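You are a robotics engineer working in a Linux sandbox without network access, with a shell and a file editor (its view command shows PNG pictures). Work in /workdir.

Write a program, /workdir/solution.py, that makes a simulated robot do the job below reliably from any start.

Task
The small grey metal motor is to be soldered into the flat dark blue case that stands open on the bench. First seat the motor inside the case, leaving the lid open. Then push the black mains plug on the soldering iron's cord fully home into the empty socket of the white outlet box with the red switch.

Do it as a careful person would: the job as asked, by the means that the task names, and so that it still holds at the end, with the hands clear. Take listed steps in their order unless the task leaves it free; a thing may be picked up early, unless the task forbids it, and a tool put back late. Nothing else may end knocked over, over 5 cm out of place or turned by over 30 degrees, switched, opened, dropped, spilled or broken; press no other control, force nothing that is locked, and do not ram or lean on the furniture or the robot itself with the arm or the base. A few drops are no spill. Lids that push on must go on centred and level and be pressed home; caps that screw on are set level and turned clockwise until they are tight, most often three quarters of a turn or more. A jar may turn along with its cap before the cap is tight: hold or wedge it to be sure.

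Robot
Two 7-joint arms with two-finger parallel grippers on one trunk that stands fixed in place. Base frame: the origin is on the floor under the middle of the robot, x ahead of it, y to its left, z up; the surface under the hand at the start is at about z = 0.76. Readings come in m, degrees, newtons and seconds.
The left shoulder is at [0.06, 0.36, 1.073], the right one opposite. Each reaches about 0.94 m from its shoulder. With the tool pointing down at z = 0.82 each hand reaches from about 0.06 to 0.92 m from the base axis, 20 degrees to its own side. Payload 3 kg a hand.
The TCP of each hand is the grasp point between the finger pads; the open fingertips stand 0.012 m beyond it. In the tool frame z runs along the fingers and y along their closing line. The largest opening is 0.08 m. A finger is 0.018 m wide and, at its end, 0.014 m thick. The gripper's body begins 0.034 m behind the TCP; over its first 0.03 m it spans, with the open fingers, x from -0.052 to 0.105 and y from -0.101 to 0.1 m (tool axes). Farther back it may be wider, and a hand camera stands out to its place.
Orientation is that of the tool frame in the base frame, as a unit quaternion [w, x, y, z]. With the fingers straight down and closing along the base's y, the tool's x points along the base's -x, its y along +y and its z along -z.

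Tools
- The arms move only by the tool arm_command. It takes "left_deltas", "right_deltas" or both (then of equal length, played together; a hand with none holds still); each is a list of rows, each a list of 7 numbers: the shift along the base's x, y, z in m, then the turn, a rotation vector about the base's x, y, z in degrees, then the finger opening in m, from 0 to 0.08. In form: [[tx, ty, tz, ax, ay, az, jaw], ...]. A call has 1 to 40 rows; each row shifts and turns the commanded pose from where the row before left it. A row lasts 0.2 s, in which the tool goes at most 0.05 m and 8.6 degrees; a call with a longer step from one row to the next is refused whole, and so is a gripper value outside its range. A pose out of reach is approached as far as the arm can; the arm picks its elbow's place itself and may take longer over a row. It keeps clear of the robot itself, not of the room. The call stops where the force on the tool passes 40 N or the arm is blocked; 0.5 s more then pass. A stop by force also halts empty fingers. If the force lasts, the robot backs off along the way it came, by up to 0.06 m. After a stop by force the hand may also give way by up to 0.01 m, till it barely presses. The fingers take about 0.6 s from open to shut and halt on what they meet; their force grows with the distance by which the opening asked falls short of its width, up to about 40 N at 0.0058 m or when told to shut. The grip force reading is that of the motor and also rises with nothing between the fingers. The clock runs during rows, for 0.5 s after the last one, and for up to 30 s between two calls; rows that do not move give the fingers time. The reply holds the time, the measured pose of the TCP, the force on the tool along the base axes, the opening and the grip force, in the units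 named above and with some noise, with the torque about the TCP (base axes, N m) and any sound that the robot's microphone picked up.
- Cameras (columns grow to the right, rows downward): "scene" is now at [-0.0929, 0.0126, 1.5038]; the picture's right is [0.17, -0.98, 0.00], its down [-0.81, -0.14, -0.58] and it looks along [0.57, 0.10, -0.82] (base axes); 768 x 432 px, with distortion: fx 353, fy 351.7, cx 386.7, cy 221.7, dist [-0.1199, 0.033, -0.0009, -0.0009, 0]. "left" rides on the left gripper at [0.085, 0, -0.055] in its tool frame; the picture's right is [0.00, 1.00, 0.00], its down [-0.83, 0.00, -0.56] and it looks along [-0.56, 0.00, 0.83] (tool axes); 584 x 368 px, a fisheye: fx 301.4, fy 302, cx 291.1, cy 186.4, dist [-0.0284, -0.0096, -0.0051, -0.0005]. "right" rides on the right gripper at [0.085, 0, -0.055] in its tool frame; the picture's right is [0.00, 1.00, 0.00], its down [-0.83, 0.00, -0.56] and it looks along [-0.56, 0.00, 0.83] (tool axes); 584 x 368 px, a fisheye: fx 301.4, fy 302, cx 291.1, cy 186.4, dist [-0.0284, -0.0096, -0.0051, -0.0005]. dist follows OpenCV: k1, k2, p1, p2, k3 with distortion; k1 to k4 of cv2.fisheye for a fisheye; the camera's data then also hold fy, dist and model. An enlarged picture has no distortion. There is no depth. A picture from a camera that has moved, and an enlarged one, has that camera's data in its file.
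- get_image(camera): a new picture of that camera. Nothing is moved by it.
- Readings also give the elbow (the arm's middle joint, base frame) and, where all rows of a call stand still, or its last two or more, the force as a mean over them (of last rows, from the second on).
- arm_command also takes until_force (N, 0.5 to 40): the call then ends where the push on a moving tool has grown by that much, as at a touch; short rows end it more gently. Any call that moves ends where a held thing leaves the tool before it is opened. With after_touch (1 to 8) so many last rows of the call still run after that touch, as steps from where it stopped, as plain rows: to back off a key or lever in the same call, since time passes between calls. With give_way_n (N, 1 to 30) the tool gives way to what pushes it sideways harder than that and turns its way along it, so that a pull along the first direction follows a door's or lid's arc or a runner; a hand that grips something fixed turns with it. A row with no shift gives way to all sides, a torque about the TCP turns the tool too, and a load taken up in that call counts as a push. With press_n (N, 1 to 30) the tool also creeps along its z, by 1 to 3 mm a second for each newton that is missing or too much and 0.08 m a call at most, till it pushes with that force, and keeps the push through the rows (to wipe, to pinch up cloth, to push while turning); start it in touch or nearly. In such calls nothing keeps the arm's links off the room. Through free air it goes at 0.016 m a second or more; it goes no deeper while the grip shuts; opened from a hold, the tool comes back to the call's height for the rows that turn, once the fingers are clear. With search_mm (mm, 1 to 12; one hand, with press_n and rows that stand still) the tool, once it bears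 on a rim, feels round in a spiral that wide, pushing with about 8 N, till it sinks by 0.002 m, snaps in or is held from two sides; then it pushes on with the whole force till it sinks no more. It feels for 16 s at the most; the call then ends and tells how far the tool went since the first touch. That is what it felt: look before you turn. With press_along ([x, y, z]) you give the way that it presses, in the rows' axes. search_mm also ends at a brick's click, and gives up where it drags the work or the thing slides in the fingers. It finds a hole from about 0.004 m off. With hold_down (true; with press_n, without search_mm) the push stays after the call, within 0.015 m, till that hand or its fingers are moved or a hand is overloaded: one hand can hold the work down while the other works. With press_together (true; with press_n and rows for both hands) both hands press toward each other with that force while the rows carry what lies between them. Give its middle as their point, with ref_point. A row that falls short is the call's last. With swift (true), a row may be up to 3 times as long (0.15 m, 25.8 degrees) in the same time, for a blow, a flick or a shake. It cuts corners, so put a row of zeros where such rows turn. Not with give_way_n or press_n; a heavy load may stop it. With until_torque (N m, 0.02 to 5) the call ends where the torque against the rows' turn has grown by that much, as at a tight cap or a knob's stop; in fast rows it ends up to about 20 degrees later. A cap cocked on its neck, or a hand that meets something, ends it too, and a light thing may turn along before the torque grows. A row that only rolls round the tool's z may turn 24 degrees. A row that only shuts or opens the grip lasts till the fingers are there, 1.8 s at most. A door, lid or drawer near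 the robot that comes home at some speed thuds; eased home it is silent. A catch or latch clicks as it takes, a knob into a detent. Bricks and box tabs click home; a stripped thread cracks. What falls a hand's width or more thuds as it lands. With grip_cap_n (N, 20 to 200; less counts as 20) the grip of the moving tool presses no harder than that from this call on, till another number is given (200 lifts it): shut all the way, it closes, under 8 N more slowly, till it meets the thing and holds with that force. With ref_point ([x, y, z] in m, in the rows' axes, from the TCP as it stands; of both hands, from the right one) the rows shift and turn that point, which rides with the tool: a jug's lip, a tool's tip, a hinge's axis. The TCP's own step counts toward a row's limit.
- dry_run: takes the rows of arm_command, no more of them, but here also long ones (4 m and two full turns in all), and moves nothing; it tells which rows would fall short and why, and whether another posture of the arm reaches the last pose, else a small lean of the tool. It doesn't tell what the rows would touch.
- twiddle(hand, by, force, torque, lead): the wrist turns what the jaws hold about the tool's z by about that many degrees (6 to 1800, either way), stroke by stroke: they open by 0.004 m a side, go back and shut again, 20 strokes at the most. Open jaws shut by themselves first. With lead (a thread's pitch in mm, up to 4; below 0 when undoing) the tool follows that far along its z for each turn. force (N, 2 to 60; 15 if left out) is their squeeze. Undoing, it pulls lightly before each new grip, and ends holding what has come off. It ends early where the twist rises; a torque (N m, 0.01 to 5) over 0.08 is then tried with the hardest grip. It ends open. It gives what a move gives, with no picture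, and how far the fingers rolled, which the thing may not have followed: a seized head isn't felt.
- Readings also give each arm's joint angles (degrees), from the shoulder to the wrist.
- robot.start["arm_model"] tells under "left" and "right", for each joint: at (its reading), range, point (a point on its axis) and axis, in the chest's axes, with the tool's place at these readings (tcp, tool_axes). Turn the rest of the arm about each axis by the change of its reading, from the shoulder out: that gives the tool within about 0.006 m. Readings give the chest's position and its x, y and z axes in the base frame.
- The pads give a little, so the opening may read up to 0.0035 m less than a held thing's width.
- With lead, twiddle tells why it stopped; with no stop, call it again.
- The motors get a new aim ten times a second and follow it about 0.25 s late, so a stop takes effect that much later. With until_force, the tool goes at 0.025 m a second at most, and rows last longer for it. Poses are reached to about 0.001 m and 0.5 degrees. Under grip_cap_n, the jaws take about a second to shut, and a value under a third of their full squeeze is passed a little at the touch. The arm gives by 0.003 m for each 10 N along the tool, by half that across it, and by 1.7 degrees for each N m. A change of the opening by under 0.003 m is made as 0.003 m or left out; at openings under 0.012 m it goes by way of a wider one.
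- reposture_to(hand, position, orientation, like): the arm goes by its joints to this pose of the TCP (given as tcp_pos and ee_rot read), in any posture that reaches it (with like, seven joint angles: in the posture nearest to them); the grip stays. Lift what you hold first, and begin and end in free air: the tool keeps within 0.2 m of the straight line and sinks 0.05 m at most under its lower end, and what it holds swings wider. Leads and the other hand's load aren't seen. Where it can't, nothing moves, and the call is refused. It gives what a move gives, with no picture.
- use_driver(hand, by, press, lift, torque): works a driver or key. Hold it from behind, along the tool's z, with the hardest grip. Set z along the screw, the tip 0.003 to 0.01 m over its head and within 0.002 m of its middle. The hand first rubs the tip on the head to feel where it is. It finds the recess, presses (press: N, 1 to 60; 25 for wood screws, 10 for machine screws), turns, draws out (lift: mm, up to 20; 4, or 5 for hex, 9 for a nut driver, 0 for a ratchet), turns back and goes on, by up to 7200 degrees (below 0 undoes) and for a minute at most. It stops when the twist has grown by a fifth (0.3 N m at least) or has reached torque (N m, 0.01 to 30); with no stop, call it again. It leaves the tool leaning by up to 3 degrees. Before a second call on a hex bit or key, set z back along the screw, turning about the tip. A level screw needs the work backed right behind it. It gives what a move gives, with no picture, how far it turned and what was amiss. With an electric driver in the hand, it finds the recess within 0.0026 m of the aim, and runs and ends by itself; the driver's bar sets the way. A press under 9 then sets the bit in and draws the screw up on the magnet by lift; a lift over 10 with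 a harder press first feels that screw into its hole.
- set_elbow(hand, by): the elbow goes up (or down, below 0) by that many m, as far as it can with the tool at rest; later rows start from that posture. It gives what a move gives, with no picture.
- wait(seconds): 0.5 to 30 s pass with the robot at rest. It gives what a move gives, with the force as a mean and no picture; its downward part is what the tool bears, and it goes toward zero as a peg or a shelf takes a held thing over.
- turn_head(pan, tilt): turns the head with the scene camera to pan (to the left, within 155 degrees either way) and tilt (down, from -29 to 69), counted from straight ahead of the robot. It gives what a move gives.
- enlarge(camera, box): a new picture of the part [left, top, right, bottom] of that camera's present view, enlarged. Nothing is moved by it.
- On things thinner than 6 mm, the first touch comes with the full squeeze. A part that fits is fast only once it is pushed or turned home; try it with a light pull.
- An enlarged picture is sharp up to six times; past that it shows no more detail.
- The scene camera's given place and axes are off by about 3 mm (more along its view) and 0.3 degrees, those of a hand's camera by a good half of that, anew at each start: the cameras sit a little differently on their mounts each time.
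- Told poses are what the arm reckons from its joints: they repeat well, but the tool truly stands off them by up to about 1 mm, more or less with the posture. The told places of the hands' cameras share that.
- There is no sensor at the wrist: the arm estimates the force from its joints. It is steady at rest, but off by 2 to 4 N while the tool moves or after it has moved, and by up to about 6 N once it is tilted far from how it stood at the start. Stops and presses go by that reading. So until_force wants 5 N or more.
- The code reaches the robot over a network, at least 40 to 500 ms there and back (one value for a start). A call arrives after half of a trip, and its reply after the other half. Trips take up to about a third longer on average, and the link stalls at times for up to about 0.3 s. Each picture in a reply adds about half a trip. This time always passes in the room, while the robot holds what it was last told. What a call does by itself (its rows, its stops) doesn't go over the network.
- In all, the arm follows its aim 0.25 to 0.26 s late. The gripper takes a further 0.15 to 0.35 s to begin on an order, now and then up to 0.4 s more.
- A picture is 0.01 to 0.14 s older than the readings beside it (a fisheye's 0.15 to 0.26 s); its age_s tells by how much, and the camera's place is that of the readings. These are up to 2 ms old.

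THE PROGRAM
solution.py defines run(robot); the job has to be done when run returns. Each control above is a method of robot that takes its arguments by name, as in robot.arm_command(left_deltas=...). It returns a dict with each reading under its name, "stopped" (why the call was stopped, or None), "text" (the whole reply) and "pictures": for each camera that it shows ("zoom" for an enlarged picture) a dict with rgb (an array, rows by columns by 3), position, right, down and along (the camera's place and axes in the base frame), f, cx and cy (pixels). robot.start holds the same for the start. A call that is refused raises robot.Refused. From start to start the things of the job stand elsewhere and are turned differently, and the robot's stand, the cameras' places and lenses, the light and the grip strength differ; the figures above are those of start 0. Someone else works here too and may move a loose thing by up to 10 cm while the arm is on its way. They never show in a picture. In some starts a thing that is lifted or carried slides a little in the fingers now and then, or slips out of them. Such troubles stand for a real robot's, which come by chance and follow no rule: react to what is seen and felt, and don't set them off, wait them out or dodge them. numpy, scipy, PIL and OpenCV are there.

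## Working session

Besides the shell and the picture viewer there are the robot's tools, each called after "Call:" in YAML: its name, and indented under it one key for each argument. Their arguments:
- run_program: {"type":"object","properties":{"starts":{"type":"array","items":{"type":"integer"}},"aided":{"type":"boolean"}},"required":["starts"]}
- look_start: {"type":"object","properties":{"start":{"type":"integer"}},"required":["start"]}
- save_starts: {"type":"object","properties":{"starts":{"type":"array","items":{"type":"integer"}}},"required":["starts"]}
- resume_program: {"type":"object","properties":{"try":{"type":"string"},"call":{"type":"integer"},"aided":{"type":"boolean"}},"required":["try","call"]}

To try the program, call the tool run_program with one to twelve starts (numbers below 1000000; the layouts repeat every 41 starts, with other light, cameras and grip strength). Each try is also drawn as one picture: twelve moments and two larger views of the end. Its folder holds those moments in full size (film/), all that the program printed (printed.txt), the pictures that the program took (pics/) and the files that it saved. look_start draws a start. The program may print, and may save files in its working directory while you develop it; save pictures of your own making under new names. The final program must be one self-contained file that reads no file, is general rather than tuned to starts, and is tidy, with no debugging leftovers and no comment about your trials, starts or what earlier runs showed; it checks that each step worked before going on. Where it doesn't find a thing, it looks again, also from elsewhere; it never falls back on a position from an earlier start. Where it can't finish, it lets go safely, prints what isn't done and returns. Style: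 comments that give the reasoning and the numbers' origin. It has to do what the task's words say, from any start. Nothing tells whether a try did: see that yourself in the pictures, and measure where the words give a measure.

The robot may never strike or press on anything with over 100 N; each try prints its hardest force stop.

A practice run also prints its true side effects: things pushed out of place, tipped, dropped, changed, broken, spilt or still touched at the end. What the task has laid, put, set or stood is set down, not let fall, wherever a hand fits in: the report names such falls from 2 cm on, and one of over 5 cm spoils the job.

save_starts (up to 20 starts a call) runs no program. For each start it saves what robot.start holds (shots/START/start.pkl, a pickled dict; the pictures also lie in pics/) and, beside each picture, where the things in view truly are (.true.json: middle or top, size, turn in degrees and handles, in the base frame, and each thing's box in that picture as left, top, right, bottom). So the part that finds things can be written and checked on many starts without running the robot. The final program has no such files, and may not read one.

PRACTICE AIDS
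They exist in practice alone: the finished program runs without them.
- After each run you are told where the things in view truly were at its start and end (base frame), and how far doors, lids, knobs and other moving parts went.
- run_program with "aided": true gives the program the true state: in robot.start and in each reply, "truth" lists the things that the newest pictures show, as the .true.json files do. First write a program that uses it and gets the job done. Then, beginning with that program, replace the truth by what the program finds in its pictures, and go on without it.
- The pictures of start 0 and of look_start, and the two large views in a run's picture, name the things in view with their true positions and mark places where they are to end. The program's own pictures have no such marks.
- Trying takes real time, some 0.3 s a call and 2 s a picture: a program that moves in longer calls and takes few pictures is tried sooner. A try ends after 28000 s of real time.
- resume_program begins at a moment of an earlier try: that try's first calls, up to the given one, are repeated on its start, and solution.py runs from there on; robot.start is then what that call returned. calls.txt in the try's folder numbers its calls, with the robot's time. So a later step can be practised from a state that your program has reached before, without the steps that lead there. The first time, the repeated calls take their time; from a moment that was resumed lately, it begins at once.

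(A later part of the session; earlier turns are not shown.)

```bash
cd /workdir && sed -n 330,600p src/f_steps.py; cat src/g_run.py; cat dev/build.sh; cat dev/logwrap.py; cat dev/ev.sh
```

```text
        start, waiting = plan.legs[1].route[-1], ending.waiting
        ends = np.array([start[:2], waiting[:2]]) - case[:2]
        angles = np.linspace(self.seen.cord_bearing(start), bearing(ends[1]), 6)[1:5]
        radii = np.maximum(np.linspace(*np.linalg.norm(ends, axis=1), 6)[1:5], 0.2 if angles[0] > 170 else 0.12)
        round_case = case[:2] + level(angles[:, None])[:, :2] * radii[:, None]
        for extra in (0, 0.06):
            lifted = raised(start, CARRY + extra)
            way = [start, lifted, model.drawn_in(upright(lifted))]
            for spot, turned, leant in zip(round_case, (0.3, 0.7, 1, 1), (0, 0, 0.4, 0.8)):
                heading = start[3] + turned * (waiting[3] - start[3])
                way.append(model.drawn_in(np.r_[spot, lifted[2], heading, leant * waiting[4], 0]))
            way.append(raised(waiting, lifted[2]))
            legs = [Leg(way, np.r_[boxes, PLUG_LOAD], CLEAR), Leg([way[-1], *ending.route], boxes, 0.001)]
            yield plan._replace(cost=plan.cost + 3 * extra + 0.001 * abs(start[3]), legs=plan.legs + legs)

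    def plug_plan(self):
        """The clutter's shape is known only roughly, so it is the first to be given up."""
        for soft in (("motor", "clutter"), ("motor",)):
            obstacles = self.seen.obstacles(*soft)
            plan = self.choose(self.plugging_plans(obstacles), obstacles) or self.choose(self.righting_plans(obstacles), obstacles)
            if plan:
                return plan
        return None

    def plugging_plans(self, obstacles):
        """The fingers close along the line of the pins, on the plug's rear half,
        which adds to the reach. The hand comes from the cord's side: the cord
        then leaves the socket towards the robot and stays from under the plug."""
        plug, axes = self.seen.plug, thing_axes(self.seen.plug)
        for hand in SIDE:
            body = np.array([0.008, 0, -0.003])         # the plug's middle from the pads
            if (self.least_pitch(hand, held_as(body + TIPS, 0)) or 90) > 36:
                body = np.array([0.013, 0, -0.004])
            least = self.least_pitch(hand, held_as(body + TIPS, 0))
            if least is None:
                continue
            there = self.pose_for(held_as(body + TIPS, least), (-0.06, 0, 0.03))
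            posture = self.rig.models[hand].posture(there)
            for pitch in (*range(-30, least - 4, 5), least + 2, least + 4, *range(least + 10, 62, 7)):
                swing = max(0, least - pitch)
                cost = 0.01 * least + (0.15 + (swing / 50) ** 2 if swing else 0.01 * abs(pitch - least - 4))
                grasp = pose_of(plug[:3] - axes @ body, axes @ pitched(pitch))
                if abs(grasp[5]) > 25 or not -40 < grasp[4] < 60 or grasp[2] < BENCH + pad_lift(grasp[4]):
                    continue
                picks = list(self.pick_plans(hand, grasp, cost, (0.05, 0.043), obstacles))
                wanted = least + 4 if swing else pitch
                ending = picks and self.outlet_way(hand, posture, held_as(body + TIPS, pitch), wanted)
                if ending:
                    for pick in picks:
                        yield from self.plug_carries(pick, ending)

    def righting_plans(self, obstacles):
        """Plans that only move a fallen or hemmed-in plug to a free place. They
        turn its pins downward by pitching the hand, and its cord towards the robot.
        One that lies on its side is taken by its front and back, above the cord."""
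        plug, axes = self.seen.plug, thing_axes(self.seen.plug)
        on_side = abs(axes[2, 1]) > 0.6
        for hand, aside, pitch in itertools.product(SIDE, (-90, 90), MOTOR_PITCHES):
            spot = plug[:3] + UP * (pad_lift(pitch) + 0.003 if on_side else 0.004)
            grasp = np.r_[spot, bearing(axes[:, 0 if on_side else 1]) + aside, pitch, 0]
            in_hand = tool_axes(grasp).T @ axes
            tilt, release = min((1 - (pitched(angle) @ in_hand)[2, 2], angle) for angle in range(-30, 56, 5))
            released = pitched(release) @ in_hand
            yaw = bearing(released[:, 0]) if on_side else bearing(released[:, 1]) - 90
            for plan in self.pick_plans(hand, grasp, 3 * tilt + 0.01 * abs(pitch), (0.056, 0.046), obstacles):
                heading = min(windings(np.r_[0, 0, 0, self.seen.socket[3] - yaw, 0, 0], hand),
                              key=lambda pose: abs(pose[3] - plan.grasp[3]))[3]
                yield plan._replace(aside=(heading, release))

    # ---- plugging in

    def look_at_holes(self, hand):
        """From a little to either side, if the cord hangs in front of them."""
        start = self.rig.pose(hand)
        for aside in (0.02, -0.02, 0):
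            if self.seen.place_socket(hand):
                break
            self.rig.move(hand, [shifted(start, [0, aside, 0.005])] * 2, speed=0.05)

    def straighten_plug(self, hand):
        """Swing the plug until the socket is in reach; returns how it is held and
        the way on. In the lightest grip it turns at about 7 N on the pins."""
        rig = self.rig
        self.look_at_holes(hand)
        for _ in range(7):
            held = self.seen.held_plug(hand)
            least = self.least_pitch(hand, held, 0.0012)
            way = least and self.outlet_way(hand, rig.joints(hand), held, held.pitch if held.pitch >= least else least + 5)
            if not way:
                break
            if held.pitch >= least:
                return held, way
            rig.grip(hand, 0.0, 20)
            rig.move(hand, [raised(way.arc[0], rig.pose(hand)[2])], speed=0.05)
            rig.settle(hand, way.arc[0])
            rig.move(hand, way.arc[1:], speed=0.008, touch=22)
            rig.move(hand, [shifted(rig.pose(hand), -0.008 * level(way.waiting[3]))], speed=0.04)
            rig.grip(hand, 0.0)
            rig.move(hand, [way.waiting, way.waiting], speed=0.05)
        raise Setback("the plug can't be brought to an angle that reaches the socket")

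    def enter_socket(self, hand, held):
        """Lower the pins into the holes. What is least sure is the plug's tilt in
        the fingers, so further tries go forward and back. Returns the load that
        the arm reads in free air, or None if the pins found no hole."""
        rig = self.rig
        for dx in (0, 0.0015, -0.0015, 0.003, -0.003):
            level_with = self.pose_for(held, (dx, 0, 0))
            rig.settle(hand, shifted(level_with, UP * 0.004))
            rest_load = rig.load(hand)
            rig.move(hand, [shifted(level_with, UP * -0.010)], speed=0.01, touch=12)
            self.note("enter", hand, dx, level_with[2] - rig.pose(hand)[2])
            if level_with[2] - rig.pose(hand)[2] > 0.003:
                return rest_load
            rig.move(hand, [shifted(rig.pose(hand), UP * 0.005)], speed=0.04)
        return None

    def push(self, hand, held, rest_load):
        """Press down with up to 33 N: the task names 25, and the robot stops at 40.
        The stretched arm gives about 1 mm a newton downward but is over ten
        times stiffer along its length; pressing swings it outward and pitches
        the hand, which would wedge the pins. So the hand turns with whatever
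        twists the pins, and at the full force it also rocks a little."""
        rig = self.rig
        outward = unit((rig.pose(hand)[:3] - rig.models[hand].points[1]) * [1, 1, 0])
        rocking = [-1.0, -1.0, 2.0, 1.5, -1.5]
        for _ in range(25):
            pose, (force, torque) = rig.pose(hand), rig.load(hand) - rest_load
            self.note("push", hand, force, torque)
            if not rocking or (rig.snapped and force[2] > 15):
                break
            pins = pose[:3] + tool_axes(pose) @ held.tips + UP * PIN_LENGTH / 2
            spin = np.clip(1.7 * (torque - np.cross(pins - tool_point(pose), force)), -1, 1) * [0.5, 1, 0]
            step = np.clip((33 - force[2]) / 3500, 0.0015, 0.005)
            if force[2] > 31:
                spin[1], step = -rocking.pop(0), 0.0
            shift = np.cross(np.radians(spin), pose[:3] - pins) - UP * step
            shift += outward * (np.clip(force @ outward, -15, 15) / 25000 - 0.1 * step)
            rig.nudge(hand, np.r_[shift, 0, -spin[1], spin[0]])
        rig.unload(hand)

    def press_home(self, hand, held, rest_load):
        """Push until the plug snaps in. One that jams is let go of: it then
        stands up in the holes by itself, and is taken anew."""
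        rig, depth = self.rig, 0.0
        for _ in range(3):
            self.push(hand, held, rest_load)
            self.note("pushed", hand, rig.snapped)
            if rig.snapped:
                return True
            rig.grip(hand, PLUG[1] + 0.006)
            before, depth = depth, self.seen.plug_depth(hand)
            held = self.best_hold(hand)
            rig.settle(hand, self.pose_for(held, (0, 0, -depth)))
            rig.grip(hand, 0.0)
            if depth < before + 0.001:
                break
        return depth > PIN_LENGTH - 0.0015

    def best_hold(self, hand):
        """The hold nearest to the plug's middle that reaches the socket."""
        for behind in (0.003, 0.008, 0.013):
            tips = np.array([behind, 0, -0.004]) + TIPS
            least = self.least_pitch(hand, held_as(tips, 0))
            if least is not None and least < 40:
                break
        return held_as(tips, max((least or 52) + 4, min(self.rig.pose(hand)[4], 45)))

    def plug_in(self):
        rig = self.rig
        self.plug_pushed = False
        plan = self.fetch("plug", self.plug_plan, (0.031, 0.0368), PLUG_LOAD)
        if plan.aside is not None:
            return self.set_down(plan.hand, *plan.aside)
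        hand, waiting = plan.hand, plan.legs[3].route[1]
        rig.move(hand, plan.legs[2].route[1:] + plan.legs[2].route[-1:], speed=0.15)
        self.seen.confirm(hand, "case")
        self.failed_grasps.append(plan.grasp)       # should there be another try
        # The other hand looks on from as far ahead as it reaches, so as to see past the fingers.
        side = SIDE[other(hand)]
        onlooker = np.r_[waiting[0] + 0.12, waiting[1] + 0.26 * side, 0.99, 55 * side, 0, -30 * side]
        self.go(other(hand), rig.models[other(hand)].drawn_in(onlooker))
        for _ in range(3):
            rig.move(hand, [raised(waiting, rig.pose(hand)[2]), waiting, waiting], speed=0.06)
            held, way = self.straighten_plug(hand)
            rig.move(hand, [way.before, self.pose_for(held, (0, 0, 0.004))], speed=0.04)
            rig.snapped, waiting = False, way.waiting
            rest_load = self.enter_socket(hand, held)
            if rest_load is not None:
                self.carried, self.seen.expected["plug"] = None, self.seen.plug_standing(PIN_LENGTH)[:3]
                self.plug_pushed = self.press_home(hand, held, rest_load)
                if self.plug_pushed:
                    return self.withdraw(hand)
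                # The cord may lie under the plug: out, and in again.
                self.carried = PLUG_LOAD
                del self.seen.expected["plug"]
                rig.move(hand, [shifted(rig.pose(hand), UP * 0.025)], speed=0.02)
        raise Setback("the plug didn't go home")

    # ---- the lid

    def open_lid(self):
        """The lid turns at the lightest touch, even the cord's. Shut fingers come
        in under its free edge and take it back along its arc."""
        rig, case, plans = self.rig, self.seen.case, []
        self.rest(*SIDE)

        def under_edge(angle, out, heading):
            """The lower the lid, the more the fingers point at its hinge."""
            spot = on_lid(np.r_[case[:3], angle], np.array([CASE[0] / 2 - 0.003 + out, 0, -0.0125]))
            lean = np.clip(80 - angle, 0, 50) * -np.cos(np.radians(heading - case[2]))
            return np.r_[spot, heading, max(lean, -30), 0]

        for hand, aside in itertools.product(SIDE, (180, 0)):
            for pose in windings(np.r_[0, 0, 0, case[2] + aside, 0, 0], hand):
                arc = [under_edge(angle, 0, pose[3]) for angle in np.linspace(case[3] - 3, LID_OPEN + 2, 6)]
                before, after = under_edge(case[3] - 3, 0.03, pose[3]), under_edge(LID_OPEN - 8, 0.05, pose[3])
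                there = self.transit(hand, raised(before, HOVER))
                legs = [Leg(there, hand_boxes(0), CLEAR), Leg([there[-1], before, *arc, after], hand_boxes(0), CLOSE)]
                plans.append(Plan(0.3 * (aside == 0) + apart(there[0], there[-1]), hand, 0.0, legs, None))
        plan = self.choose(plans, self.seen.obstacles("plug", lid=False))
        if plan is None:
            raise Setback("found no way to the lid")
        hand, (_, before, *arc, after) = plan.hand, plan.legs[1].route
        rig.jaw[hand] = 0.0
        rig.move(hand, plan.legs[0].route[1:] + [before], speed=0.15)
        rig.move(hand, arc, speed=0.02, touch=8)
        rig.move(hand, [shifted(rig.pose(hand), 0.01 * level(case[2])), after], speed=0.05)

    # ---- the whole

    def undone(self):
        """The steps that the last survey shows are left, with what is amiss."""
        seen = self.seen
        steps = [(seen.case[3] > LID_OPEN - 6, self.open_lid, "the lid isn't fully open"),
                 (self.motor_laid and seen.motor_in_case(), self.seat_motor, "the motor isn't seated in the case"),
                 (self.plug_pushed and seen.plug_in_socket(), self.plug_in, "the plug isn't home in the socket")]
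        return [(step, what) for done, step, what in steps if not done]

    def work(self):
        """Each round looks at the bench and takes the first step that is left."""
        amiss, tries = ["the things weren't found"], Counter()
        for _ in range(20):
            try:
                self.let_go()
                self.survey()
                left = self.undone()
                amiss = [what for _, what in left]
                steps = [step for step, _ in left if step != self.open_lid or tries[step] < 2]
                if not steps or tries[steps[0]] >= 8:
                    break
                tries[steps[0]] += 1
                steps[0]()
            except Setback as setback:
                print(f"Setback: {setback}")
        else:
            with contextlib.suppress(Setback):
                self.let_go()
        print("Not done: " + "; ".join(amiss) if amiss else "Done.")

    def note(self, *a):
        pass


def run(robot):
    Job(robot).work()
cd /workdir
cat src/a_head.py src/b_fit.py src/c_rig.py src/d_scene.py src/e_job.py src/f_steps.py > dev/core.py
if [ "$1" = final ]; then grep -v 'self\.note(' dev/core.py | python3 -c "
import sys
s=sys.stdin.read().replace('\n    def note(self, *a):\n        pass\n','')
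sys.stdout.write(s+open('src/g_run.py').read())" > solution.py
else cat dev/core.py dev/logwrap.py > solution.py; fi
python3 -m py_compile solution.py && wc solution.py
import pickle, time, traceback
T={}; LOG=open('log.txt','w'); REC=open('rec.pkl','wb'); T0=time.process_time()
def log(*a): print(*a,file=LOG,flush=True)
def r4(x,n=4): return np.round(np.asarray(x,float),n).tolist()
def brief(n):
    t=T.get(n); return t and (t['centre'],t.get('yaw'),t.get('tilt'))
def _pack(r):
    d=dict(r); d['pictures']={k:{**p,'rgb':cv2.imencode('.png',np.asarray(p['rgb']),[cv2.IMWRITE_PNG_COMPRESSION,1])[1]} for k,p in (r.get('pictures') or {}).items()}
    return d
_call=Rig.call
def _c(self,control,**kw):
    try: r=_call(self,control,**kw)
    except Setback as e:
        pickle.dump((control,kw,str(e)),REC); REC.flush(); log('!! refused',e); raise
    self.ncalls=getattr(self,'ncalls',0)+1
    pickle.dump((control,kw,_pack(r)),REC); REC.flush()
    for t in r.get('truth',[]) or []: T[t['name']]=t
    tx=r['text']
    if control in('arm_command','reposture_to'):
        h=kw.get('hand') or ('left' if 'left_deltas' in kw else 'right')
        log(self.ncalls,r['clock'],h[0],self.pose(h)[:3].round(4),self.pose(h)[3:].round(1),self.load(h)[0],self.gap(h),'M',brief('small motor'),'P',brief('soldering iron plug'),'C',(brief('flat bit case') or (0,0))[:2],T.get('bit case lid',{}).get('now'),(r['stopped'] or '')[:40])
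    if control!='dry_run' and ((r.get('stopped') and 'as much as' not in r['stopped']) or 'leant' in tx or 'out of reach' in tx or 'thud' in tx):
        log('!!',self.ncalls,control,[l[:150] for l in tx.split('\n') if not l.startswith(('left_','right_','chest','head','clock')) and 'joints allow' not in l])
    return r
Rig.call=_c
def err(thing,p):
    if p is None: return 'NONE'
    try:
        if thing=='case':
            c=T['flat bit case']; return f"{r4((p[:2]-c['centre'][:2])*1e3,1)} yaw {wrap(p[2]-c['yaw']):.1f} lid {p[3]:.1f}/{T.get('bit case lid',{}).get('now',95)}"
        if thing=='motor':
            m=T['small motor']; return f"{r4((p[:3]+thing_axes(p)[:,0]*.004-m['centre'])*1e3,1)} yaw {wrap(p[3]-m['yaw']):.1f} tilt {p[5]:.0f}/{m.get('tilt')}"
        if thing=='plug':
            t=T['soldering iron plug']; ax=thing_axes(p); return f"{r4((p[:3]-ax[:,2]*.0095-t['centre'])*1e3,1)} yaw {wrap(p[3]-t['yaw']-90):.1f} tilt {p[4]:.0f},{p[5]:.0f}/{t.get('tilt')}"
        if thing=='socket':
            return f"{r4((p[:3]-np.r_[T['socket']['centre'][:2],PLATE_TOP])*1e3,1)} yaw {p[3]:.1f}"
    except KeyError: return str(r4(p,3))
def wrapm(cls,name,after):
    f=getattr(cls,name)
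    def g(s,*a,**k):
        t=time.process_time()
        try: r=f(s,*a,**k)
        except Setback as e:
            log('#',name,[x for x in a if isinstance(x,str)],'SETBACK',e); raise
        m=after(s,r,*a,**k)
        if m: log('#',name,m,f'{time.process_time()-t:.1f}s')
        return r
    setattr(cls,name,g)
wrapm(Scene,'find_socket',lambda s,r:err('socket',s.socket))
wrapm(Scene,'best_fit',lambda s,r,thing,st,shots,w:f"{thing} at {r4(r.pose[:3],3)} match {r.match:.2f} seen {r.seen:.3f} n{len(shots)} err {err(thing,r.pose)}")
wrapm(Scene,'survey',lambda s,r,**k:f"missing {r} socket {err('socket',s.socket)} | M {err('motor',s.motor)} | P {err('plug',s.plug)} | clutter {len(s.clutter)} cord {len(s.cord)}")
wrapm(Scene,'plug_at_hand',lambda s,r,*a:f"{err('plug',r)} match {LASTFIT[0].match:.2f} seen {LASTFIT[0].seen:.3f}")
wrapm(Scene,'held_plug',lambda s,r,*a:f"tips {r4(r.tips*1e3,1)} pitch {r.pitch:.1f} socket {err('socket',s.socket)}")
wrapm(Scene,'plug_depth',lambda s,r,*a:f"{r*1e3:.1f} true {(.823-T['soldering iron plug']['centre'][2])*1e3 if T else 0:.1f}")
wrapm(Scene,'look_closely',lambda s,r,*a:None)
wrapm(Scene,'confirm',lambda s,r,*a:None)
LASTFIT=[None]; FITS=[]
_fit=fit
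def fit(*a,**k):
    r=_fit(*a,**k); FITS.append(r); LASTFIT[0]=max(FITS[-14:],key=Fit.worth); del FITS[:-20]; return r
_refit=Scene.refit
def _rf(s,thing,pose,shots,windows):
    r=_refit(s,thing,pose,shots,windows)
    if len(shots)==1:
        sh=np.concatenate(convex_parts(thing,np.array([pose,r.pose])),1); log('#  check',thing,f"match {r.match:.2f} seen {r.seen:.3f} shift {np.linalg.norm(sh[1]-sh[0],axis=1).mean()*1e3:.1f} known-err {err(thing,pose)}")
    return r
Scene.refit=_rf
def _note(s,what,hand,*a):
    log('  ',what,*[np.round(np.asarray(x,float),4) for x in a])
    if what=='pushed': print(what,T and T['soldering iron plug']['centre'][2],a[0],end='; ')
Job.note=_note
wrapm(Job,'choose',lambda s,p,*a:p and f'{p.hand} {p.cost:.2f} {p.opening} {p.grasp is not None and p.grasp[3:5].round()} {p.legs[-1].route[-1][3:5].round()} aside {p.aside}' or 'none')
for _n in ('seat_motor','plug_in','open_lid','set_down','survey'): wrapm(Job,_n,lambda s,r,*a:'ended')
def run(robot):
    global J
    pickle.dump(('start',{},_pack(robot.start)),REC)
    for t in robot.start.get('truth',[]): T[t['name']]=t
    try:
        J=Job(robot); J.work()
    except Exception:
        log(traceback.format_exc()); print('CRASH',traceback.format_exc()[-400:])
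    log('cpu',round(time.process_time()-T0)); 
grep -nE '^(#|!!|cpu|   )' /workdir/runs/$1/log.txt | grep -vE '#  check|best_fit|ended|   push |plug_at_hand|choose none|find_socket|SETBACK stopped' | sed -E 's/missing None socket \[[^]]*\] yaw [-0-9.]* //; s/\| clutter.*//; s/np.float64//g; s/([0-9]\.[0-9]{2})[0-9]+/\1/g; s/arm_command //; s/; the commanded.*//; s/ socket \[.*//' | cut -c1-150
```

```bash
cd /workdir && grep -nE '^#|^!!' runs/021_start18/log.txt | grep -v 'best_fit' | cut -c1-220 | head -70
```

```text
3:# find_socket [-3.9, -5.3, 0.0] yaw 0.1 0.2s
9:# survey missing None socket [0.7, -0.8, 0.0] yaw 0.2 | M [0.9, -1.3, 0.7] yaw -0.2 tilt -0/0 | P [-0.6, -1.2, 0.8] yaw 0.4 tilt -1,-1/1 | clutter 5357 cord 2995 6.3s
10:# survey ended 6.5s
13:# choose left 1.70 0.04 [ 73. -20.] [183. -20.] aside None 1.3s
15:#  check motor match 0.99 seen 0.096 shift 1.7 known-err [0.9, -1.3, 0.7] yaw -0.2 tilt -0/0
17:# choose left 1.57 0.04 [ 73. -20.] [183. -20.] aside None 1.1s
20:#  check motor match 0.07 seen 0.088 shift 2.8 known-err [31.2, -67.5, -0.5] yaw -29.0 tilt -0/102
21:# confirm ['left', 'motor', 'case'] SETBACK the motor isn't where it was
22:# seat_motor [] SETBACK the motor isn't where it was
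30:# survey missing None socket [0.7, -0.8, 0.0] yaw 0.2 | M [1.1, -1.9, -0.1] yaw 0.7 tilt 1/102 | P [-0.5, -1.3, 0.8] yaw 0.4 tilt -1,-1/1 | clutter 5186 cord 3007 5.7s
31:# survey ended 5.7s
34:# choose left 1.41 0.046 [193. -20.] [183. -20.] aside None 0.7s
36:#  check motor match 0.86 seen 0.108 shift 1.3 known-err [1.1, -1.9, -0.1] yaw 0.7 tilt 1/102
38:# choose left 1.29 0.046 [192. -20.] [183. -20.] aside None 0.6s
41:#  check motor match 0.88 seen 0.106 shift 1.7 known-err [1.4, -1.6, -0.1] yaw 0.4 tilt 0/102
42:#  check case match 0.56 seen 0.168 shift 17.6 known-err [-0.1, -1.3] yaw 0.2 lid 95.7/95.0
43:# confirm ['left', 'motor', 'case'] SETBACK the case isn't where it was
44:# seat_motor [] SETBACK the case isn't where it was
51:# survey missing None socket [0.7, -0.8, 0.0] yaw 0.2 | M [1.2, -1.7, -0.1] yaw 0.8 tilt 1/102 | P [-0.4, -1.1, 0.7] yaw 0.4 tilt -1,-1/1 | clutter 5236 cord 2727 4.7s
52:# survey ended 4.7s
55:# choose left 1.41 0.046 [193. -20.] [183. -20.] aside None 0.7s
57:#  check motor match 0.86 seen 0.108 shift 1.3 known-err [1.2, -1.7, -0.1] yaw 0.8 tilt 1/102
59:# choose left 1.29 0.046 [192. -20.] [183. -20.] aside None 0.7s
62:#  check motor match 0.89 seen 0.106 shift 1.5 known-err [1.5, -1.5, -0.1] yaw 0.4 tilt 0/102
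63:#  check case match 0.58 seen 0.174 shift 20.3 known-err [-0.0, -1.0] yaw 0.2 lid 95.8/95.0
64:# confirm ['left', 'motor', 'case'] SETBACK the case isn't where it was
65:# seat_motor [] SETBACK the case isn't where it was
72:# survey missing None socket [0.7, -0.8, 0.0] yaw 0.2 | M [1.2, -1.8, -0.3] yaw 0.8 tilt 1/102 | P [-0.4, -1.3, 0.7] yaw 0.4 tilt -1,-1/1 | clutter 5354 cord 2997 4.6s
73:# survey ended 4.6s
76:# choose left 0.58 0.04 [103. -20.] [183. -20.] aside None 0.7s
78:#  check motor match 0.99 seen 0.100 shift 1.5 known-err [1.2, -1.8, -0.3] yaw 0.8 tilt 1/102
80:# choose left 0.46 0.04 [103. -20.] [183. -20.] aside None 0.7s
83:#  check motor match 0.81 seen 0.088 shift 2.2 known-err [0.5, -2.0, -0.7] yaw 0.7 tilt -0/102
84:#  check case match 0.94 seen 0.048 shift 15.4 known-err [-0.1, -1.2] yaw 0.1 lid 95.8/95.0
89:#  check case match 0.61 seen 0.642 shift 3.3 known-err [-0.1, -1.2] yaw 0.1 lid 95.8/95.0
91:#  check case match 0.58 seen 0.528 shift 3.1 known-err [-0.1, -1.2] yaw 0.1 lid 95.8/95.0
93:#  check case match 0.76 seen 0.324 shift 3.4 known-err [-0.1, -1.2] yaw 0.1 lid 95.8/95.0
97:# seat_motor ended 4.2s
103:# survey missing None socket [0.7, -0.8, 0.0] yaw 0.2 | M [0.8, 0.3, 1.5] yaw 4.3 tilt 5/66 | P [-0.4, -1.0, 0.6] yaw 0.4 tilt -1,-1/1 | clutter 5272 cord 2940 4.8s
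104:# survey ended 4.8s
107:# choose left 0.74 0.05 [168.  19.] [ 0. 32.] aside None 1.3s
109:#  check plug match 0.96 seen 0.154 shift 3.9 known-err [-0.4, -1.0, 0.6] yaw 0.4 tilt -1,-1/1
111:# choose left 0.62 0.05 [168.  19.] [ 0. 32.] aside None 1.1s
114:#  check plug match 0.97 seen 0.152 shift 2.1 known-err [0.8, -1.4, -0.2] yaw 0.3 tilt -1,-1/1
115:#  check case match 0.99 seen 0.120 shift 3.3 known-err [-0.1, -0.7] yaw 0.2 lid 95.7/95.0
120:#  check case match 0.92 seen 0.108 shift 2.1 known-err [-0.1, -0.7] yaw 0.2 lid 95.7/91.1
123:# plug_at_hand [-0.8, 2.1, -0.2] yaw 0.4 tilt 1,12/12 match 0.82 seen 0.666 0.5s
124:# held_plug tips [-3.6, -2.4, 33.9] pitch 20.1 socket [-0.7, 1.6, -0.6] yaw 0.1 0.5s
134:# plug_at_hand [0.3, 1.6, 0.8] yaw 0.3 tilt 1,2/2 match 0.93 seen 0.220 0.5s
135:# held_plug tips [-10.2, -2.3, 32.8] pitch 30.0 socket [-0.7, 1.6, -0.6] yaw 0.1 0.5s
155:# plug_in ended 3.9s
161:# survey missing None socket [-0.7, 1.6, -0.6] yaw 0.1 | M [1.2, 0.0, 1.6] yaw 4.7 tilt 5/66 | P [-0.8, -0.3, 0.4] yaw 0.2 tilt 0,0/0 | clutter 5526 cord 2472 4.6s
162:# survey ended 4.6s
```

```bash
cd /workdir && cat dev/replay.py dev/lg.py dev/data.py | head -120; ls runs | tail -12; ls dev/cores
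```

```text
# replay.py try [ncalls]: run the current core offline on a recorded try, as long as the calls agree
import sys,os,pickle,numpy as np,cv2
class End(BaseException): pass
def records(run):
    f=open(f'/workdir/runs/{run}/rec.pkl','rb'); out=[]
    while True:
        try: out.append(pickle.load(f))
        except (EOFError,pickle.UnpicklingError): return out
def unpack(r):
    d=dict(r); d['pictures']={k:{**p,'rgb':cv2.imdecode(p['rgb'],1)} for k,p in r['pictures'].items()}; return d
class Replay:
    class Refused(Exception): pass
    def __init__(s,run,stop=10**9):
        s.R=records(run); s.start=unpack(s.R[0][2]); s.i=0; s.stop=stop
    def __getattr__(s,name):
        def f(**kw):
            s.i+=1
            if s.i>=len(s.R) or s.i>s.stop: raise End('end at %d'%s.i)
            c,k,r=s.R[s.i]
            if c!=name or k.get('camera')!=kw.get('camera'): raise End(f'diverged at {s.i}: {name} vs {c}')
            if isinstance(r,str): raise s.Refused(r)
            return unpack(r)
        return f
def load(run,stop=10**9,wrap=True,src='/workdir/dev/core.py'):
    os.makedirs('/tmp/rp',exist_ok=True); os.chdir('/tmp/rp'); G={}
    exec(compile(open(src).read()+(open('/workdir/dev/logwrap.py').read().replace("open('rec.pkl','wb')","open('/dev/null','wb')") if wrap else ''),'core','exec'),G)
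    G['_pack']=lambda r:None
    return G,Replay(run,stop)
if __name__=='__main__':
    G,R=load(sys.argv[1],int(sys.argv[2]) if len(sys.argv)>2 else 10**9)
    try: G['run'](R)
    except End as e: print(e)
import sys,re
# lg.py try from to [what]: compact log
f=sys.argv[1]; a,b=int(sys.argv[2]),int(sys.argv[3]); what=sys.argv[4] if len(sys.argv)>4 else 'P'
n=0
for l in open(f'/workdir/runs/{f}/log.txt').read().replace('\n ',' ').split('\n'):
    m=re.match(r'(\d+) ',l)
    if m: n=int(m.group(1))
    if a<=n<=b:
        if m:
            head,rest=l.split(' M ',1); M,rest=rest.split(' P ',1); P,C=rest.split(' C ',1)
            l=head+(' M'+M if 'M' in what else '')+(' P'+P if 'P' in what else '')+(' C'+C if 'C' in what else C[C.index(')')+1:])
        print(re.sub(r'0\.(\d)',r'.\1',re.sub(r' +',' ',l)).replace(', ',' ').replace('[ ','[').replace(' ]',']')[:230])
import sys,glob,pickle,os
exec(open('/workdir/src/a_head.py').read())
def load(f): return pickle.load(open(f,'rb'))
def tcase(T):
    c=T['flat bit case']; return np.r_[c['centre'][:2],c['yaw'],T.get('bit case lid',{}).get('now',95.)]
def tmotor(T):
    m=T['small motor']; return np.r_[np.array(m['centre'])-level(m['yaw'])*.004+[0,0,.0004],m['yaw']]
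def tplug(T,sign=-1):
    t=T['soldering iron plug']; tilt=sign*t['tilt'] if t['tilt']>20 else 0
    p=np.r_[t['centre'],t['yaw']+90,0,tilt]; p[:3]+=thing_axes(p)[:,2]*.0095; return p
def proj0(c,P):
    d=np.atleast_2d(P)-c['position']
    x,y,z=d@c['right'],d@c['down'],d@c['along']
    k=c.get('dist'); fy=c.get('fy',c['f'])
    if c.get('model')=='fisheye':
        r=np.hypot(x,y); t=np.arctan2(r,z); td=t*(1+k[0]*t**2+k[1]*t**4+k[2]*t**6+k[3]*t**8); u,v=x/r*td,y/r*td
    else:
        u,v=x/z,y/z
        if c.get('model')=='radial':
            r2=u*u+v*v; g=1+k[0]*r2+k[1]*r2**2+k[4]*r2**3
            u,v=u*g+2*k[2]*u*v+k[3]*(r2+2*u*u),v*g+k[2]*(r2+2*v*v)+2*k[3]*u*v
    return np.c_[c['cx']+c['f']*u,c['cy']+fy*v]
def at(c,P):
    uv=proj0(c,P).round().astype(int); H,W=c['rgb'].shape[:2]
    ok=(uv[:,0]>=0)&(uv[:,0]<W)&(uv[:,1]>=0)&(uv[:,1]<H)&((np.atleast_2d(P)-c['position'])@c['along']>0)
    return c['rgb'][uv[ok,1],uv[ok,0]].astype(float)
def hues(rgb,blur=1.0):
    L=np.log(cv2.GaussianBlur(rgb.astype(np.float32),(0,0),blur)+2)
    return np.stack([L[...,2]-L[...,:2].mean(-1),L[...,0]-L[...,1],L.mean(-1)],-1)
def refs(run):
    R={}; rng=np.random.default_rng(0)
    for cam in('scene','left','right'):
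        d=load(sorted(glob.glob(f'{run}/p*_survey_{cam}_full.pkl'))[0]); s=np.array(d['truth']['socket']['centre'])
        m=np.log(np.median(at(d,np.c_[s[0]-rng.uniform(.06,.3,3000),s[1]+rng.uniform(-.12,.2,3000),np.full(3000,.76)]),0)+2)
        R[cam]=np.array([m[2]-m[:2].mean(),m[0]-m[1],m.mean()])
    return R
def camof(fn): return [c for c in ('scene','left','right') if c in os.path.basename(fn)][0]
def draw(shot,thing,pose,blocks=[],size=300,span=.04):
    im=shot.picture['rgb'][...,::-1].copy()
    pts,n=outline(convex_parts(thing,pose[None]),shot.eye,.001 if thing!='case' else .003); hid=shot.hidden(pts[0],blocks)
    uv=project(shot.picture,pts[0]).T; ok=np.isfinite(uv[:,0])
    if not ok.any(): return np.zeros((size,size,3),np.uint8)
    c=uv[ok].mean(0); k=size/(2*span/shot.pixel)
    im=cv2.warpAffine(im,np.array([[k,0,size/2-k*c[0]],[0,k,size/2-k*c[1]]]),(size,size))
    for p,h in zip((uv[ok]-c)*k+size/2,hid[ok]): cv2.circle(im,(int(round(p[0])),int(round(p[1]))),1,(0,0,255) if h else (0,255,0),-1)
    return im
def tile(o,cols,out='/tmp/a.png'):
    o=list(o)
    while len(o)%cols: o.append(np.zeros_like(o[0]))
    cv2.imwrite(out,np.vstack([np.hstack(o[i:i+cols]) for i in range(0,len(o),cols)]))
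020_start12
020_start13
020_start14
020_start15
020_start8
020_start9
021_start0
021_start14
021_start15
021_start16
021_start17
021_start18
018.py
019.py
020.py
021.py
```

```bash
cd /workdir && grep -h '#  check case' runs/0{18,19,20,21}_*/log.txt | awk '{print $5,$7,$9,$11,$12,$14,$16}' | sort -k3 -n -r | head -30; echo; grep -h '#  check case' runs/0{18,19,20,21}_*/log.txt | awk '$7>0.15{print $5,$7,$9,$11,$12,$14,$16}' | sort -k1 -n | head -12; python3 dev/lg.py 021_start18 1 200 PC | grep -vE '^#' | tail -50 | head -20
```

```text
0.58 0.174 20.3 [-0.0, -1.0] 0.2 95.8/95.0
0.56 0.168 17.6 [-0.1, -1.3] 0.2 95.7/95.0
0.94 0.048 15.4 [-0.1, -1.2] 0.1 95.8/95.0
0.98 0.084 12.7 [-0.8, 0.2] -0.2 95.6/95.0
0.72 0.282 7.9 [-0.8, -2.2] -0.5 95.0/95.0
0.98 0.030 6.6 [0.6, -2.8] 0.2 95.6/95.0
0.92 0.180 6.2 [-2.1, 0.9] 0.1 95.6/95.0
0.88 0.066 5.9 [-0.6, -0.3] -0.2 95.9/95.0
0.71 0.342 5.9 [-0.6, -2.1] -0.4 95.1/95.0
0.98 0.060 5.8 [0.5, -2.8] 0.2 95.6/95.0
0.97 0.288 5.5 [-1.7, -1.2] 0.0 94.3/95.0
0.95 0.138 5.5 [1.4, -2.3] -0.2 95.1/95.0
0.86 0.354 5.4 [0.1, -3.2] 0.6 95.3/95.0
0.63 0.570 5.0 [1.2, 0.9] 0.5 97.3/95.0
0.97 0.156 4.8 [1.2, 0.9] 0.5 97.3/95.0
0.95 0.138 4.8 [1.2, -1.3] -0.2 95.1/95.0
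0.90 0.246 4.7 [1.2, 0.9] 0.5 97.3/95.0
0.98 0.216 4.6 [-0.0, -3.3] 0.6 95.2/95.0
0.98 0.078 4.6 [0.5, -3.0] 0.2 95.6/95.0
0.86 0.108 4.6 [-0.5, -0.2] -0.2 95.9/95.0
0.58 0.594 4.6 [-0.5, -0.2] -0.2 95.9/95.0
0.56 0.564 4.6 [-0.6, -0.3] 0.2 96.4/95.0
0.98 0.168 4.3 [-0.5, 0.7] 0.4 94.9/95.0
0.99 0.048 4.2 [0.7, -3.1] 0.2 95.6/95.0
0.98 0.114 4.2 [-0.7, -2.4] -0.4 95.2/95.0
0.99 0.114 4.1 [0.6, -3.0] 0.2 95.6/95.0
0.83 0.282 4.1 [0.5, -1.5] 0.5 95.0/95.0
0.56 0.534 4.0 [-1.1, -1.9] -0.6 95.0/95.0
0.75 0.336 3.9 [-1.1, -1.9] -0.6 95.0/95.0
0.96 0.072 3.8 [-0.9, -1.6] -0.5 94.9/95.0

0.38 0.336 1.2 [-0.6, -2.1] -0.5 95.0/95.0
0.45 0.600 1.0 [-0.6, -1.6] -0.4 95.1/95.0
0.46 0.222 2.1 [-1.6, 0.3] -0.6 95.9/95.0
0.55 0.534 3.6 [-0.8, 0.2] -0.2 95.6/95.0
0.55 0.582 1.9 [-0.8, 0.0] -0.2 95.7/95.0
0.56 0.168 17.6 [-0.1, -1.3] 0.2 95.7/95.0
0.56 0.300 1.3 [-1.6, -1.1] 0.1 94.2/95.0
0.56 0.534 3.3 [-1.1, 1.9] 0.3 95.0/95.0
0.56 0.534 4.0 [-1.1, -1.9] -0.6 95.0/95.0
0.56 0.546 2.0 [-1.6, 0.3] -0.6 95.9/95.0
0.56 0.564 4.6 [-0.6, -0.3] 0.2 96.4/95.0
0.56 0.576 1.3 [-0.5, 0.7] 0.4 94.9/95.0
111 167.4 l [.3599 .5602 1.0799] [114.9 -20. -.3] [-1.6 -.7 -1.] .08 P([.636 .186 .781] 78.0 1) C([.665 .032 .768] -177.0) 95.0 
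113 174.1 l [.2773 .0663 .91] [102.8 -19.8 .4] [-1.6 .8 -1.2] .08 P([.636 .186 .781] 78.0 1) C([.665 .032 .768] -177.0) 95.0 
117 179.1 l [.2763 .066 .8644] [1.027e+02 -1.980e+01 -1.000e-01] [-2.7 .7 -1.8] .04 P([.636 .186 .781] 78.0 1) C([.665 .032 .768] -177.0) 95.0 
118 18.8 l [.277 .0664 .8046] [1.028e+02 -2.030e+01 -1.000e-01] [-2.1 -.1 -1.7] .04 P([.636 .186 .781] 78.0 1) C([.665 .032 .768] -177.0) 95.0 
120 183.5 l [.2771 .0654 .7741] [102.9 -19.9 -.2] [-1.6 .7 -3.3] .04 P([.636 .186 .781] 78.0 1) C([.665 .032 .768] -177.0) 95.0 
121 184.8 l [.2772 .0654 .7741] [102.9 -19.9 -.2] [-1.5 .7 -3.5] .0195 P([.636 .186 .781] 78.0 1) C([.665 .032 .768] -177.0) 95.0 
122 186.8 l [.2763 .0654 .8642] [102.7 -19.8 .2] [-1. .5 -3.9] .0195 P([.636 .186 .781] 78.0 1) C([.665 .032 .768] -177.0) 95.0 
123 192.2 l [.6227 .0289 .8907] [183. -2.2 -0.] [-.9 .2 -.8] .0195 P([.636 .186 .781] 78.0 1) C([.665 .032 .768] -177.0) 95.0 
125 194.4 l [.634 .0287 .8332] [183. -2.2 -0.] [.1 1.2 -1.7] .0195 P([.636 .186 .781] 78.0 1) C([.665 .032 .768] -177.0) 95.0 
127 196.3 l [.6468 .0301 .8068] [183.1 -2.2 .2] [-.7 -.5 -1.] .0195 P([.636 .186 .781] 78.0 1) C([.665 .032 .768] -177.0) 95.0 
129 199.3 l [.6588 .0299 .7784] [183.1 -19.7 .3] [-.9 1.5 .3] .0195 P([.636 .186 .781] 78.0 1) C([.665 .032 .768] -177.0) 95.0 
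130 20.5 l [.6587 .0297 .7774] [183.1 -19.7 -.3] [.1 1.2 -1.6] .0315 P([.636 .186 .781] 78.0 1) C([.665 .032 .768] -177.0) 95.0 
131 203.4 l [.6227 .0292 .9096] [183.2 -20. .3] [-.4 -.4 -2.1] .0315 P([.636 .186 .781] 78.0 1) C([.665 .032 .768] -177.0) 95.0 
133 209.0 l [.6061 .2492 1.0504] [9.2 -0. -.2] [-1.3 .8 -1.9] .08 P([.636 .186 .781] 78.0 1) C([.665 .032 .768] -177.0) 95.0 
135 213.3 r [.6058 -.1702 1.0504] [-9.3 -0. 0.] [-.2 -.5 .1] .08 P([.636 .186 .781] 78.0 1) C([.665 .032 .768] -177.0) 95.0 
147 226.4 r [.3592 -.5606 1.0803] [-114.8 -2.4 .2] [-.9 -.3 -.6] .08 P([.636 .186 .781] 78.0 1) C([.665 .032 .768] -177.0) 95.0 
149 23.5 l [.3604 .5595 1.0805] [1.148e+02 -1.990e+01 -1.000e-01] [-1. .8 -1.2] .08 P([.636 .186 .781] 78.0 1) C([.665 .032 .768] -177.0) 95.0 
151 236.6 l [.6428 .1822 .9096] [168.4 19.3 -1.3] [-.4 1.7 -.5] .08 P([.636 .186 .781] 78.0 1) C([.665 .032 .768] -177.0) 95.0 
155 24.7 l [.6441 .1823 .8835] [168.3 18.3 -.9] [-1.6 -.2 -.7] .05 P([.636 .186 .781] 78.0 1) C([.665 .032 .768] -177.0) 95.0 
156 242.5 l [.6445 .1823 .8233] [168.3 18.4 -.9] [-2.3 .6 -2.] .05 P([.636 .186 .781] 78.0 1) C([.665 .032 .768] -177.0) 95.0 
```

```bash
cd /workdir && python3 dev/lg.py 021_start18 156 185 PC | head -24; grep -c . runs/021_start18/calls.txt; grep -nE 'get_image' runs/021_start18/calls.txt | head -30
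```

```text
156 242.5 l [.6445 .1823 .8233] [168.3 18.4 -.9] [-2.3 .6 -2.] .05 P([.636 .186 .781] 78.0 1) C([.665 .032 .768] -177.0) 95.0 
# check plug match .97 seen .152 shift 2.1 known-err [.8 -1.4 -.2] yaw .3 tilt -1,-1/1
# check case match .99 seen .120 shift 3.3 known-err [-.1 -.7] yaw .2 lid 95.7/95.0
158 245.0 l [.644 .1827 .7933] [168.4 18.9 -1.2] [-.8 1.3 .3] .05 P([.636 .186 .781] 78.0 1) C([.665 .032 .768] -177.0) 95.0 
159 246.8 l [.644 .1827 .7936] [168.4 18.9 -1.2] [-.5 1.4 .4] .034 P([.635 .184 .782] 79.0 1) C([.665 .032 .768] -177.0) 95.0 
160 248.8 l [.6446 .1828 .8833] [168.4 18.7 -1.2] [-3.2 1.2 -2.2] .034 P([.636 .184 .871] 79.0 1) C([.665 .032 .768] -177.0) 95.0 
161 256.6 l [.817 .038 .8902] [.5 31.8 .1] [-.1 .7 -.5] .034 P([.828 .038 .88] -89.0 12) C([.665 .032 .768] -177.0) 91.1 
# check case match .92 seen .108 shift 2.1 known-err [-.1 -.7] yaw .2 lid 95.7/91.1
164 262.5 r [.9103 -.2254 .9896] [-55.1 .1 29.7] [-2.5 .8 -.1] .08 P([.828 .038 .88] -89.0 12) C([.665 .032 .768] -177.0) 91.1 
165 264.5 l [.8177 .0391 .8464] [.5 32.2 .1] [.3 -1. -1.] .034 P([.829 .039 .837] -89.0 12) C([.665 .032 .768] -177.0) 91.0 
# plug_at_hand [-.8 2.1 -.2] yaw .4 tilt 1,12/12 match .82 seen .666 .5s
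# held_plug tips [-3.6 -2.4 33.9] pitch 2.1 socket [-.7 1.6 -.6] yaw .1 .5s
172 269.1 l [.8177 .039 .8463] [.5 32.2 .1] [.4 -1. -1.2] .034 P([.829 .039 .837] -89.0 12) C([.665 .032 .768] -177.0) 91.0 
173 27.3 l [.8222 .0386 .8461] [.2 28. -.3] [-.9 0. -1.7] .034 P([.832 .039 .836] -89.0 8) C([.665 .032 .768] -177.0) 9.9 
174 271.8 l [.823 .0393 .8238] [.2 28. .3] [.8 -.2 -1.6] .034 P([.833 .039 .813] -89.0 8) C([.665 .032 .768] -177.0) 9.8 
175 273.0 l [.8224 .0389 .822] [-.2 27.9 .1] [-.6 -.8 -1.] .034 P([.832 .039 .811] -9.0 8) C([.665 .032 .768] -177.0) 9.8 
176 274.2 l [.8236 .0401 .8238] [.3 28. -.1] [-.3 -.9 -1.6] .034 P([.834 .04 .813] -89.0 8) C([.665 .032 .768] -177.0) 9.8 
177 276.8 l [.8339 .0381 .8258] [-.2 27.7 .1] [-7.4 -.4 1.] .034 P([.841 .038 .813] -9.0 2) C([.665 .032 .768] -177.0) 9.8 
178 277.8 l [.828 .0396 .8238] [-.2 27.9 .1] [-1.2 -1.4 -.1] .034 P([.835 .039 .812] -9.0 2) C([.665 .032 .768] -177.0) 9.8 
179 279.3 l [.8278 .0392 .8243] [-.2 27.9 .1] [-1.3 -1.5 -.5] .034 P([.835 .039 .812] -9.0 2) C([.665 .032 .768] -177.0) 9.8 
180 28.8 l [.8163 .0407 .8466] [.1 31.9 -0.] [-.9 -.7 -1.6] .034 P([.824 .04 .835] -9.0 2) C([.665 .032 .768] -177.0) 89.6 
# plug_at_hand [.3 1.6 .8] yaw .3 tilt 1,2/2 match .93 seen .220 .5s
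# held_plug tips [-1.2 -2.3 32.8] pitch 3.0 socket [-.7 1.6 -.6] yaw .1 .5s
185 285.6 l [.8763 .0392 .8376] [.1 3.3 .1] [-1.7 -.6 -3.7] .034 P([.884 .039 .826] -9.0 1) C([.665 .032 .768] -177.0) 89.6 
209
6:6 10.1 s get_image
12:12 19.4 s get_image
13:13 19.9 s get_image
16:16 21.3 s get_image
30:30 46.1 s get_image
35:35 52.7 s get_image
41:41 64.0 s get_image
42:42 64.5 s get_image
43:43 64.9 s get_image
60:60 89.8 s get_image
65:65 95.9 s get_image
71:71 108.4 s get_image
72:72 108.9 s get_image
73:73 109.3 s get_image
87:87 131.9 s get_image
92:92 138.1 s get_image
98:98 150.6 s get_image
99:99 151.1 s get_image
100:100 151.5 s get_image
114:114 174.4 s get_image
119:119 181.1 s get_image
124:124 192.5 s get_image
126:126 194.7 s get_image
128:128 196.6 s get_image
136:136 213.6 s get_image
137:137 214.0 s get_image
138:138 214.4 s get_image
152:152 236.9 s get_image
157:157 242.8 s get_image
162:162 256.9 s get_image
```

```bash
cd /workdir && bash dev/ev.sh 021_start15 | cut -c1-170; echo; bash dev/ev.sh 021_start14 | cut -c1-170
```

```text
9:# survey | M [0.4, 0.2, 0.4] yaw 0.1 tilt 1/0 | P [-1.1, -2.6, -0.1] yaw -0.2 tilt 0,12/12 
13:# choose left 0.45 0.04 [256. -20.] [241. -20.] aside None 0.7s
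17:# choose left 0.33 0.04 [256. -20.] [241. -20.] aside None 0.8s
40:# survey | M [-0.8, -0.4, -0.5] yaw 3.0 tilt -2/18 | P [-0.7, -2.7, 0.0] yaw -0.2 tilt 0,12/12 
45:# choose left 0.12 0.05 [36.  0.] [36.  0.] aside ((180.02), 10) 0.3s
50:# choose left 0.00 0.05 [36.  0.] [36.  0.] aside ((180.02), 10) 0.2s
58:!! 76 ['stopped in row 5 (left hand): the held thing left the tool
68:# survey | M [-1.1, -0.4, -0.5] yaw 2.6 tilt -3/18 | P [-1.2, -1.9, 0.0] yaw -0.5 tilt -0,11/11 
73:# choose left 0.12 0.05 [43.  0.] [43.  0.] aside ((179.99), 10) 0.3s
78:# choose left 0.00 0.05 [42.  0.] [42.  0.] aside ((179.99), 10) 0.3s
86:# choose left -4.87 0.0 False [180.  10.] aside None 0.1s
99:# survey | M [-0.9, -0.5, -0.5] yaw 3.0 tilt -3/18 | P [-0.2, -1.5, -0.6] yaw -117.0 tilt 91,3/90 
104:# choose left 0.43 0.05 [207. -20.] [207. -20.] aside ((270.04), 55) 0.5s
109:# choose left 0.31 0.05 [207. -20.] [207. -20.] aside ((270.03), 55) 0.4s
117:# choose left -5.08 0.0 False [270.  55.] aside None 0.1s
132:# survey | M [-0.9, -0.3, -0.6] yaw 2.5 tilt -2/18 | P [-0.6, -1.6, -0.6] yaw -71.3 tilt 89,-3/90 
137:# choose left 0.42 0.05 [231. -20.] [231. -20.] aside ((270.03), 55) 0.4s
142:# choose left 0.30 0.05 [232. -20.] [232. -20.] aside ((270.02), 55) 0.4s
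150:# choose left -5.03 0.0 False [270.  55.] aside None 0.1s
165:# survey | M [-0.8, -0.2, -0.6] yaw 2.9 tilt -2/18 | P [-1.6, 0.8, -0.2] yaw -114.4 tilt -5,-88/90 
170:# choose right 0.39 0.05 [-131.  -20.] [-131.  -20.] aside ((4.49), 55) 0.3s
175:# choose right 0.31 0.05 [-136.  -20.] [-136.  -20.] aside ((0.19), 55) 0.3s
182:# plug_in [] SETBACK the fingers didn't close on the plug as they should
191:# survey | M [-1.1, -0.3, -0.7] yaw 2.3 tilt -2/18 | P [-0.5, -0.3, -0.6] yaw -31.4 tilt 90,1/90 
196:# choose right 0.42 0.05 [-139.  -30.] [-139.  -30.] aside ((-89.98), 55) 0.3s
201:# choose right 0.31 0.05 [-139.  -30.] [-139.  -30.] aside ((-89.98), 55) 0.3s
209:# choose right -5.03 0.0 False [-90.  55.] aside None 0.1s
224:# survey | M [-1.4, -0.3, -0.4] yaw 2.9 tilt -2/18 | P [-0.9, 0.8, 0.2] yaw -1.2 tilt 1,-49/50 
228:# choose right 0.35 0.05 [-16. -22.] [ 0. 27.] aside None 0.6s
232:# choose right 0.25 0.05 [-15. -23.] [ 0. 27.] aside None 0.5s
245:# held_plug tips [-7.6, 1.7, 35.0] pitch 27.6
251:   enter 0.0 0.00
262:   pushed 1.0
272:# survey | M [-1.1, -0.3, -0.7] yaw 1.7 tilt -1/19 | P [-1.6, -2.6, -0.2] yaw -0.2 tilt -0,1/1 
274:cpu 77

9:# survey | M [-0.3, -1.3, 0.3] yaw 0.2 tilt 1/0 | P [0.9, -0.8, 0.1] yaw 0.1 tilt 1,-2/3 
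13:# choose right 1.67 0.04 [-155.  -20.] [-128.  -20.] aside None 0.7s
17:# choose right 1.50 0.04 [-155.  -20.] [-128.  -20.] aside None 0.5s
40:# survey | M [1.4, -2.6, -1.0] yaw -0.7 tilt 0/8 | P [0.9, -1.5, -0.1] yaw 0.0 tilt 1,-2/3 
44:# choose right 0.39 0.05 [-91.  20.] [ 0. 22.] aside None 0.6s
48:# choose right 0.29 0.05 [-91.  19.] [ 0. 22.] aside None 0.5s
56:!! 76 ['stopped in row 4 (right hand): the held thing left the tool
69:# survey | M [1.4, -2.4, -1.2] yaw -0.9 tilt -0/8 | P [0.8, -0.2, 0.2] yaw 4.8 tilt 4,-50/49 
74:# choose left 0.73 0.05 [-80.  30.] [-80.  30.] aside ((-1.55), 55) 0.4s
79:# choose left 0.71 0.05 [276.  30.] [276.  30.] aside ((-0.76), 55) 0.4s
85:# choose left 0.57 0.05 [276.  30.] [276.  30.] aside ((-0.68), 55) 0.3s
93:!! 120 ['stopped in row 6 (left hand): the held thing left the tool
106:# survey | M [1.2, -2.3, -1.1] yaw -0.9 tilt 1/8 | P [0.8, -1.3, -0.8] yaw -2.2 tilt 3,-49/49 
111:# choose left 0.63 0.05 [103. -10.] [103. -10.] aside ((178.95), -30) 0.4s
116:# choose left 0.69 0.05 [281.  30.] [281.  30.] aside ((-0.80), 55) 0.3s
121:# choose left 0.59 0.05 [284.  30.] [284.  30.] aside ((-1.25), 55) 0.4s
129:# choose left -4.86 0.0 False [-1. 55.] aside None 0.3s
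145:# survey | M [1.3, -2.2, -1.1] yaw -1.1 tilt 0/8 | P [0.4, -1.3, -0.8] yaw 0.3 tilt -0,-51/50 
150:# choose left 0.72 0.05 [21. 30.] [21. 30.] aside ((0.01), 55) 0.3s
155:# choose left 0.58 0.05 [21. 30.] [21. 30.] aside ((0.02), 55) 0.3s
163:# choose left -4.92 0.0 False [ 0. 55.] aside None 0.1s
178:# survey | M [1.4, -2.1, -1.1] yaw -1.2 tilt 1/8 | P [0.9, -1.3, -0.6] yaw -0.5 tilt 1,-49/50 
182:# choose right 0.53 0.05 [ 28. -13.] [ 0. 36.] aside None 0.3s
186:# choose right 0.41 0.05 [ 27. -13.] [ 0. 36.] aside None 0.3s
194:!! 242 ['stopped in row 5 (right hand): the held thing left the tool
207:# survey | M [1.5, -1.8, -1.0] yaw -1.4 tilt 1/8 | P [0.6, -1.2, -0.4] yaw 0.2 tilt 2,-48/50 
211:# choose right 0.55 0.05 [ 31. -12.] [ 0. 36.] aside None 0.4s
215:# choose right 0.43 0.05 [ 31. -13.] [ 0. 36.] aside None 0.3s
228:# held_plug tips [-14.2, -0.7, 31.9] pitch 37.3
233:   enter 0.0 0.00
246:   pushed 1.0
255:# survey | M [1.7, -2.2, -1.0] yaw -0.9 tilt 0/8 | P [1.9, -1.5, -1.0] yaw 0.1 tilt -0,-1/1 
257:cpu 78
```

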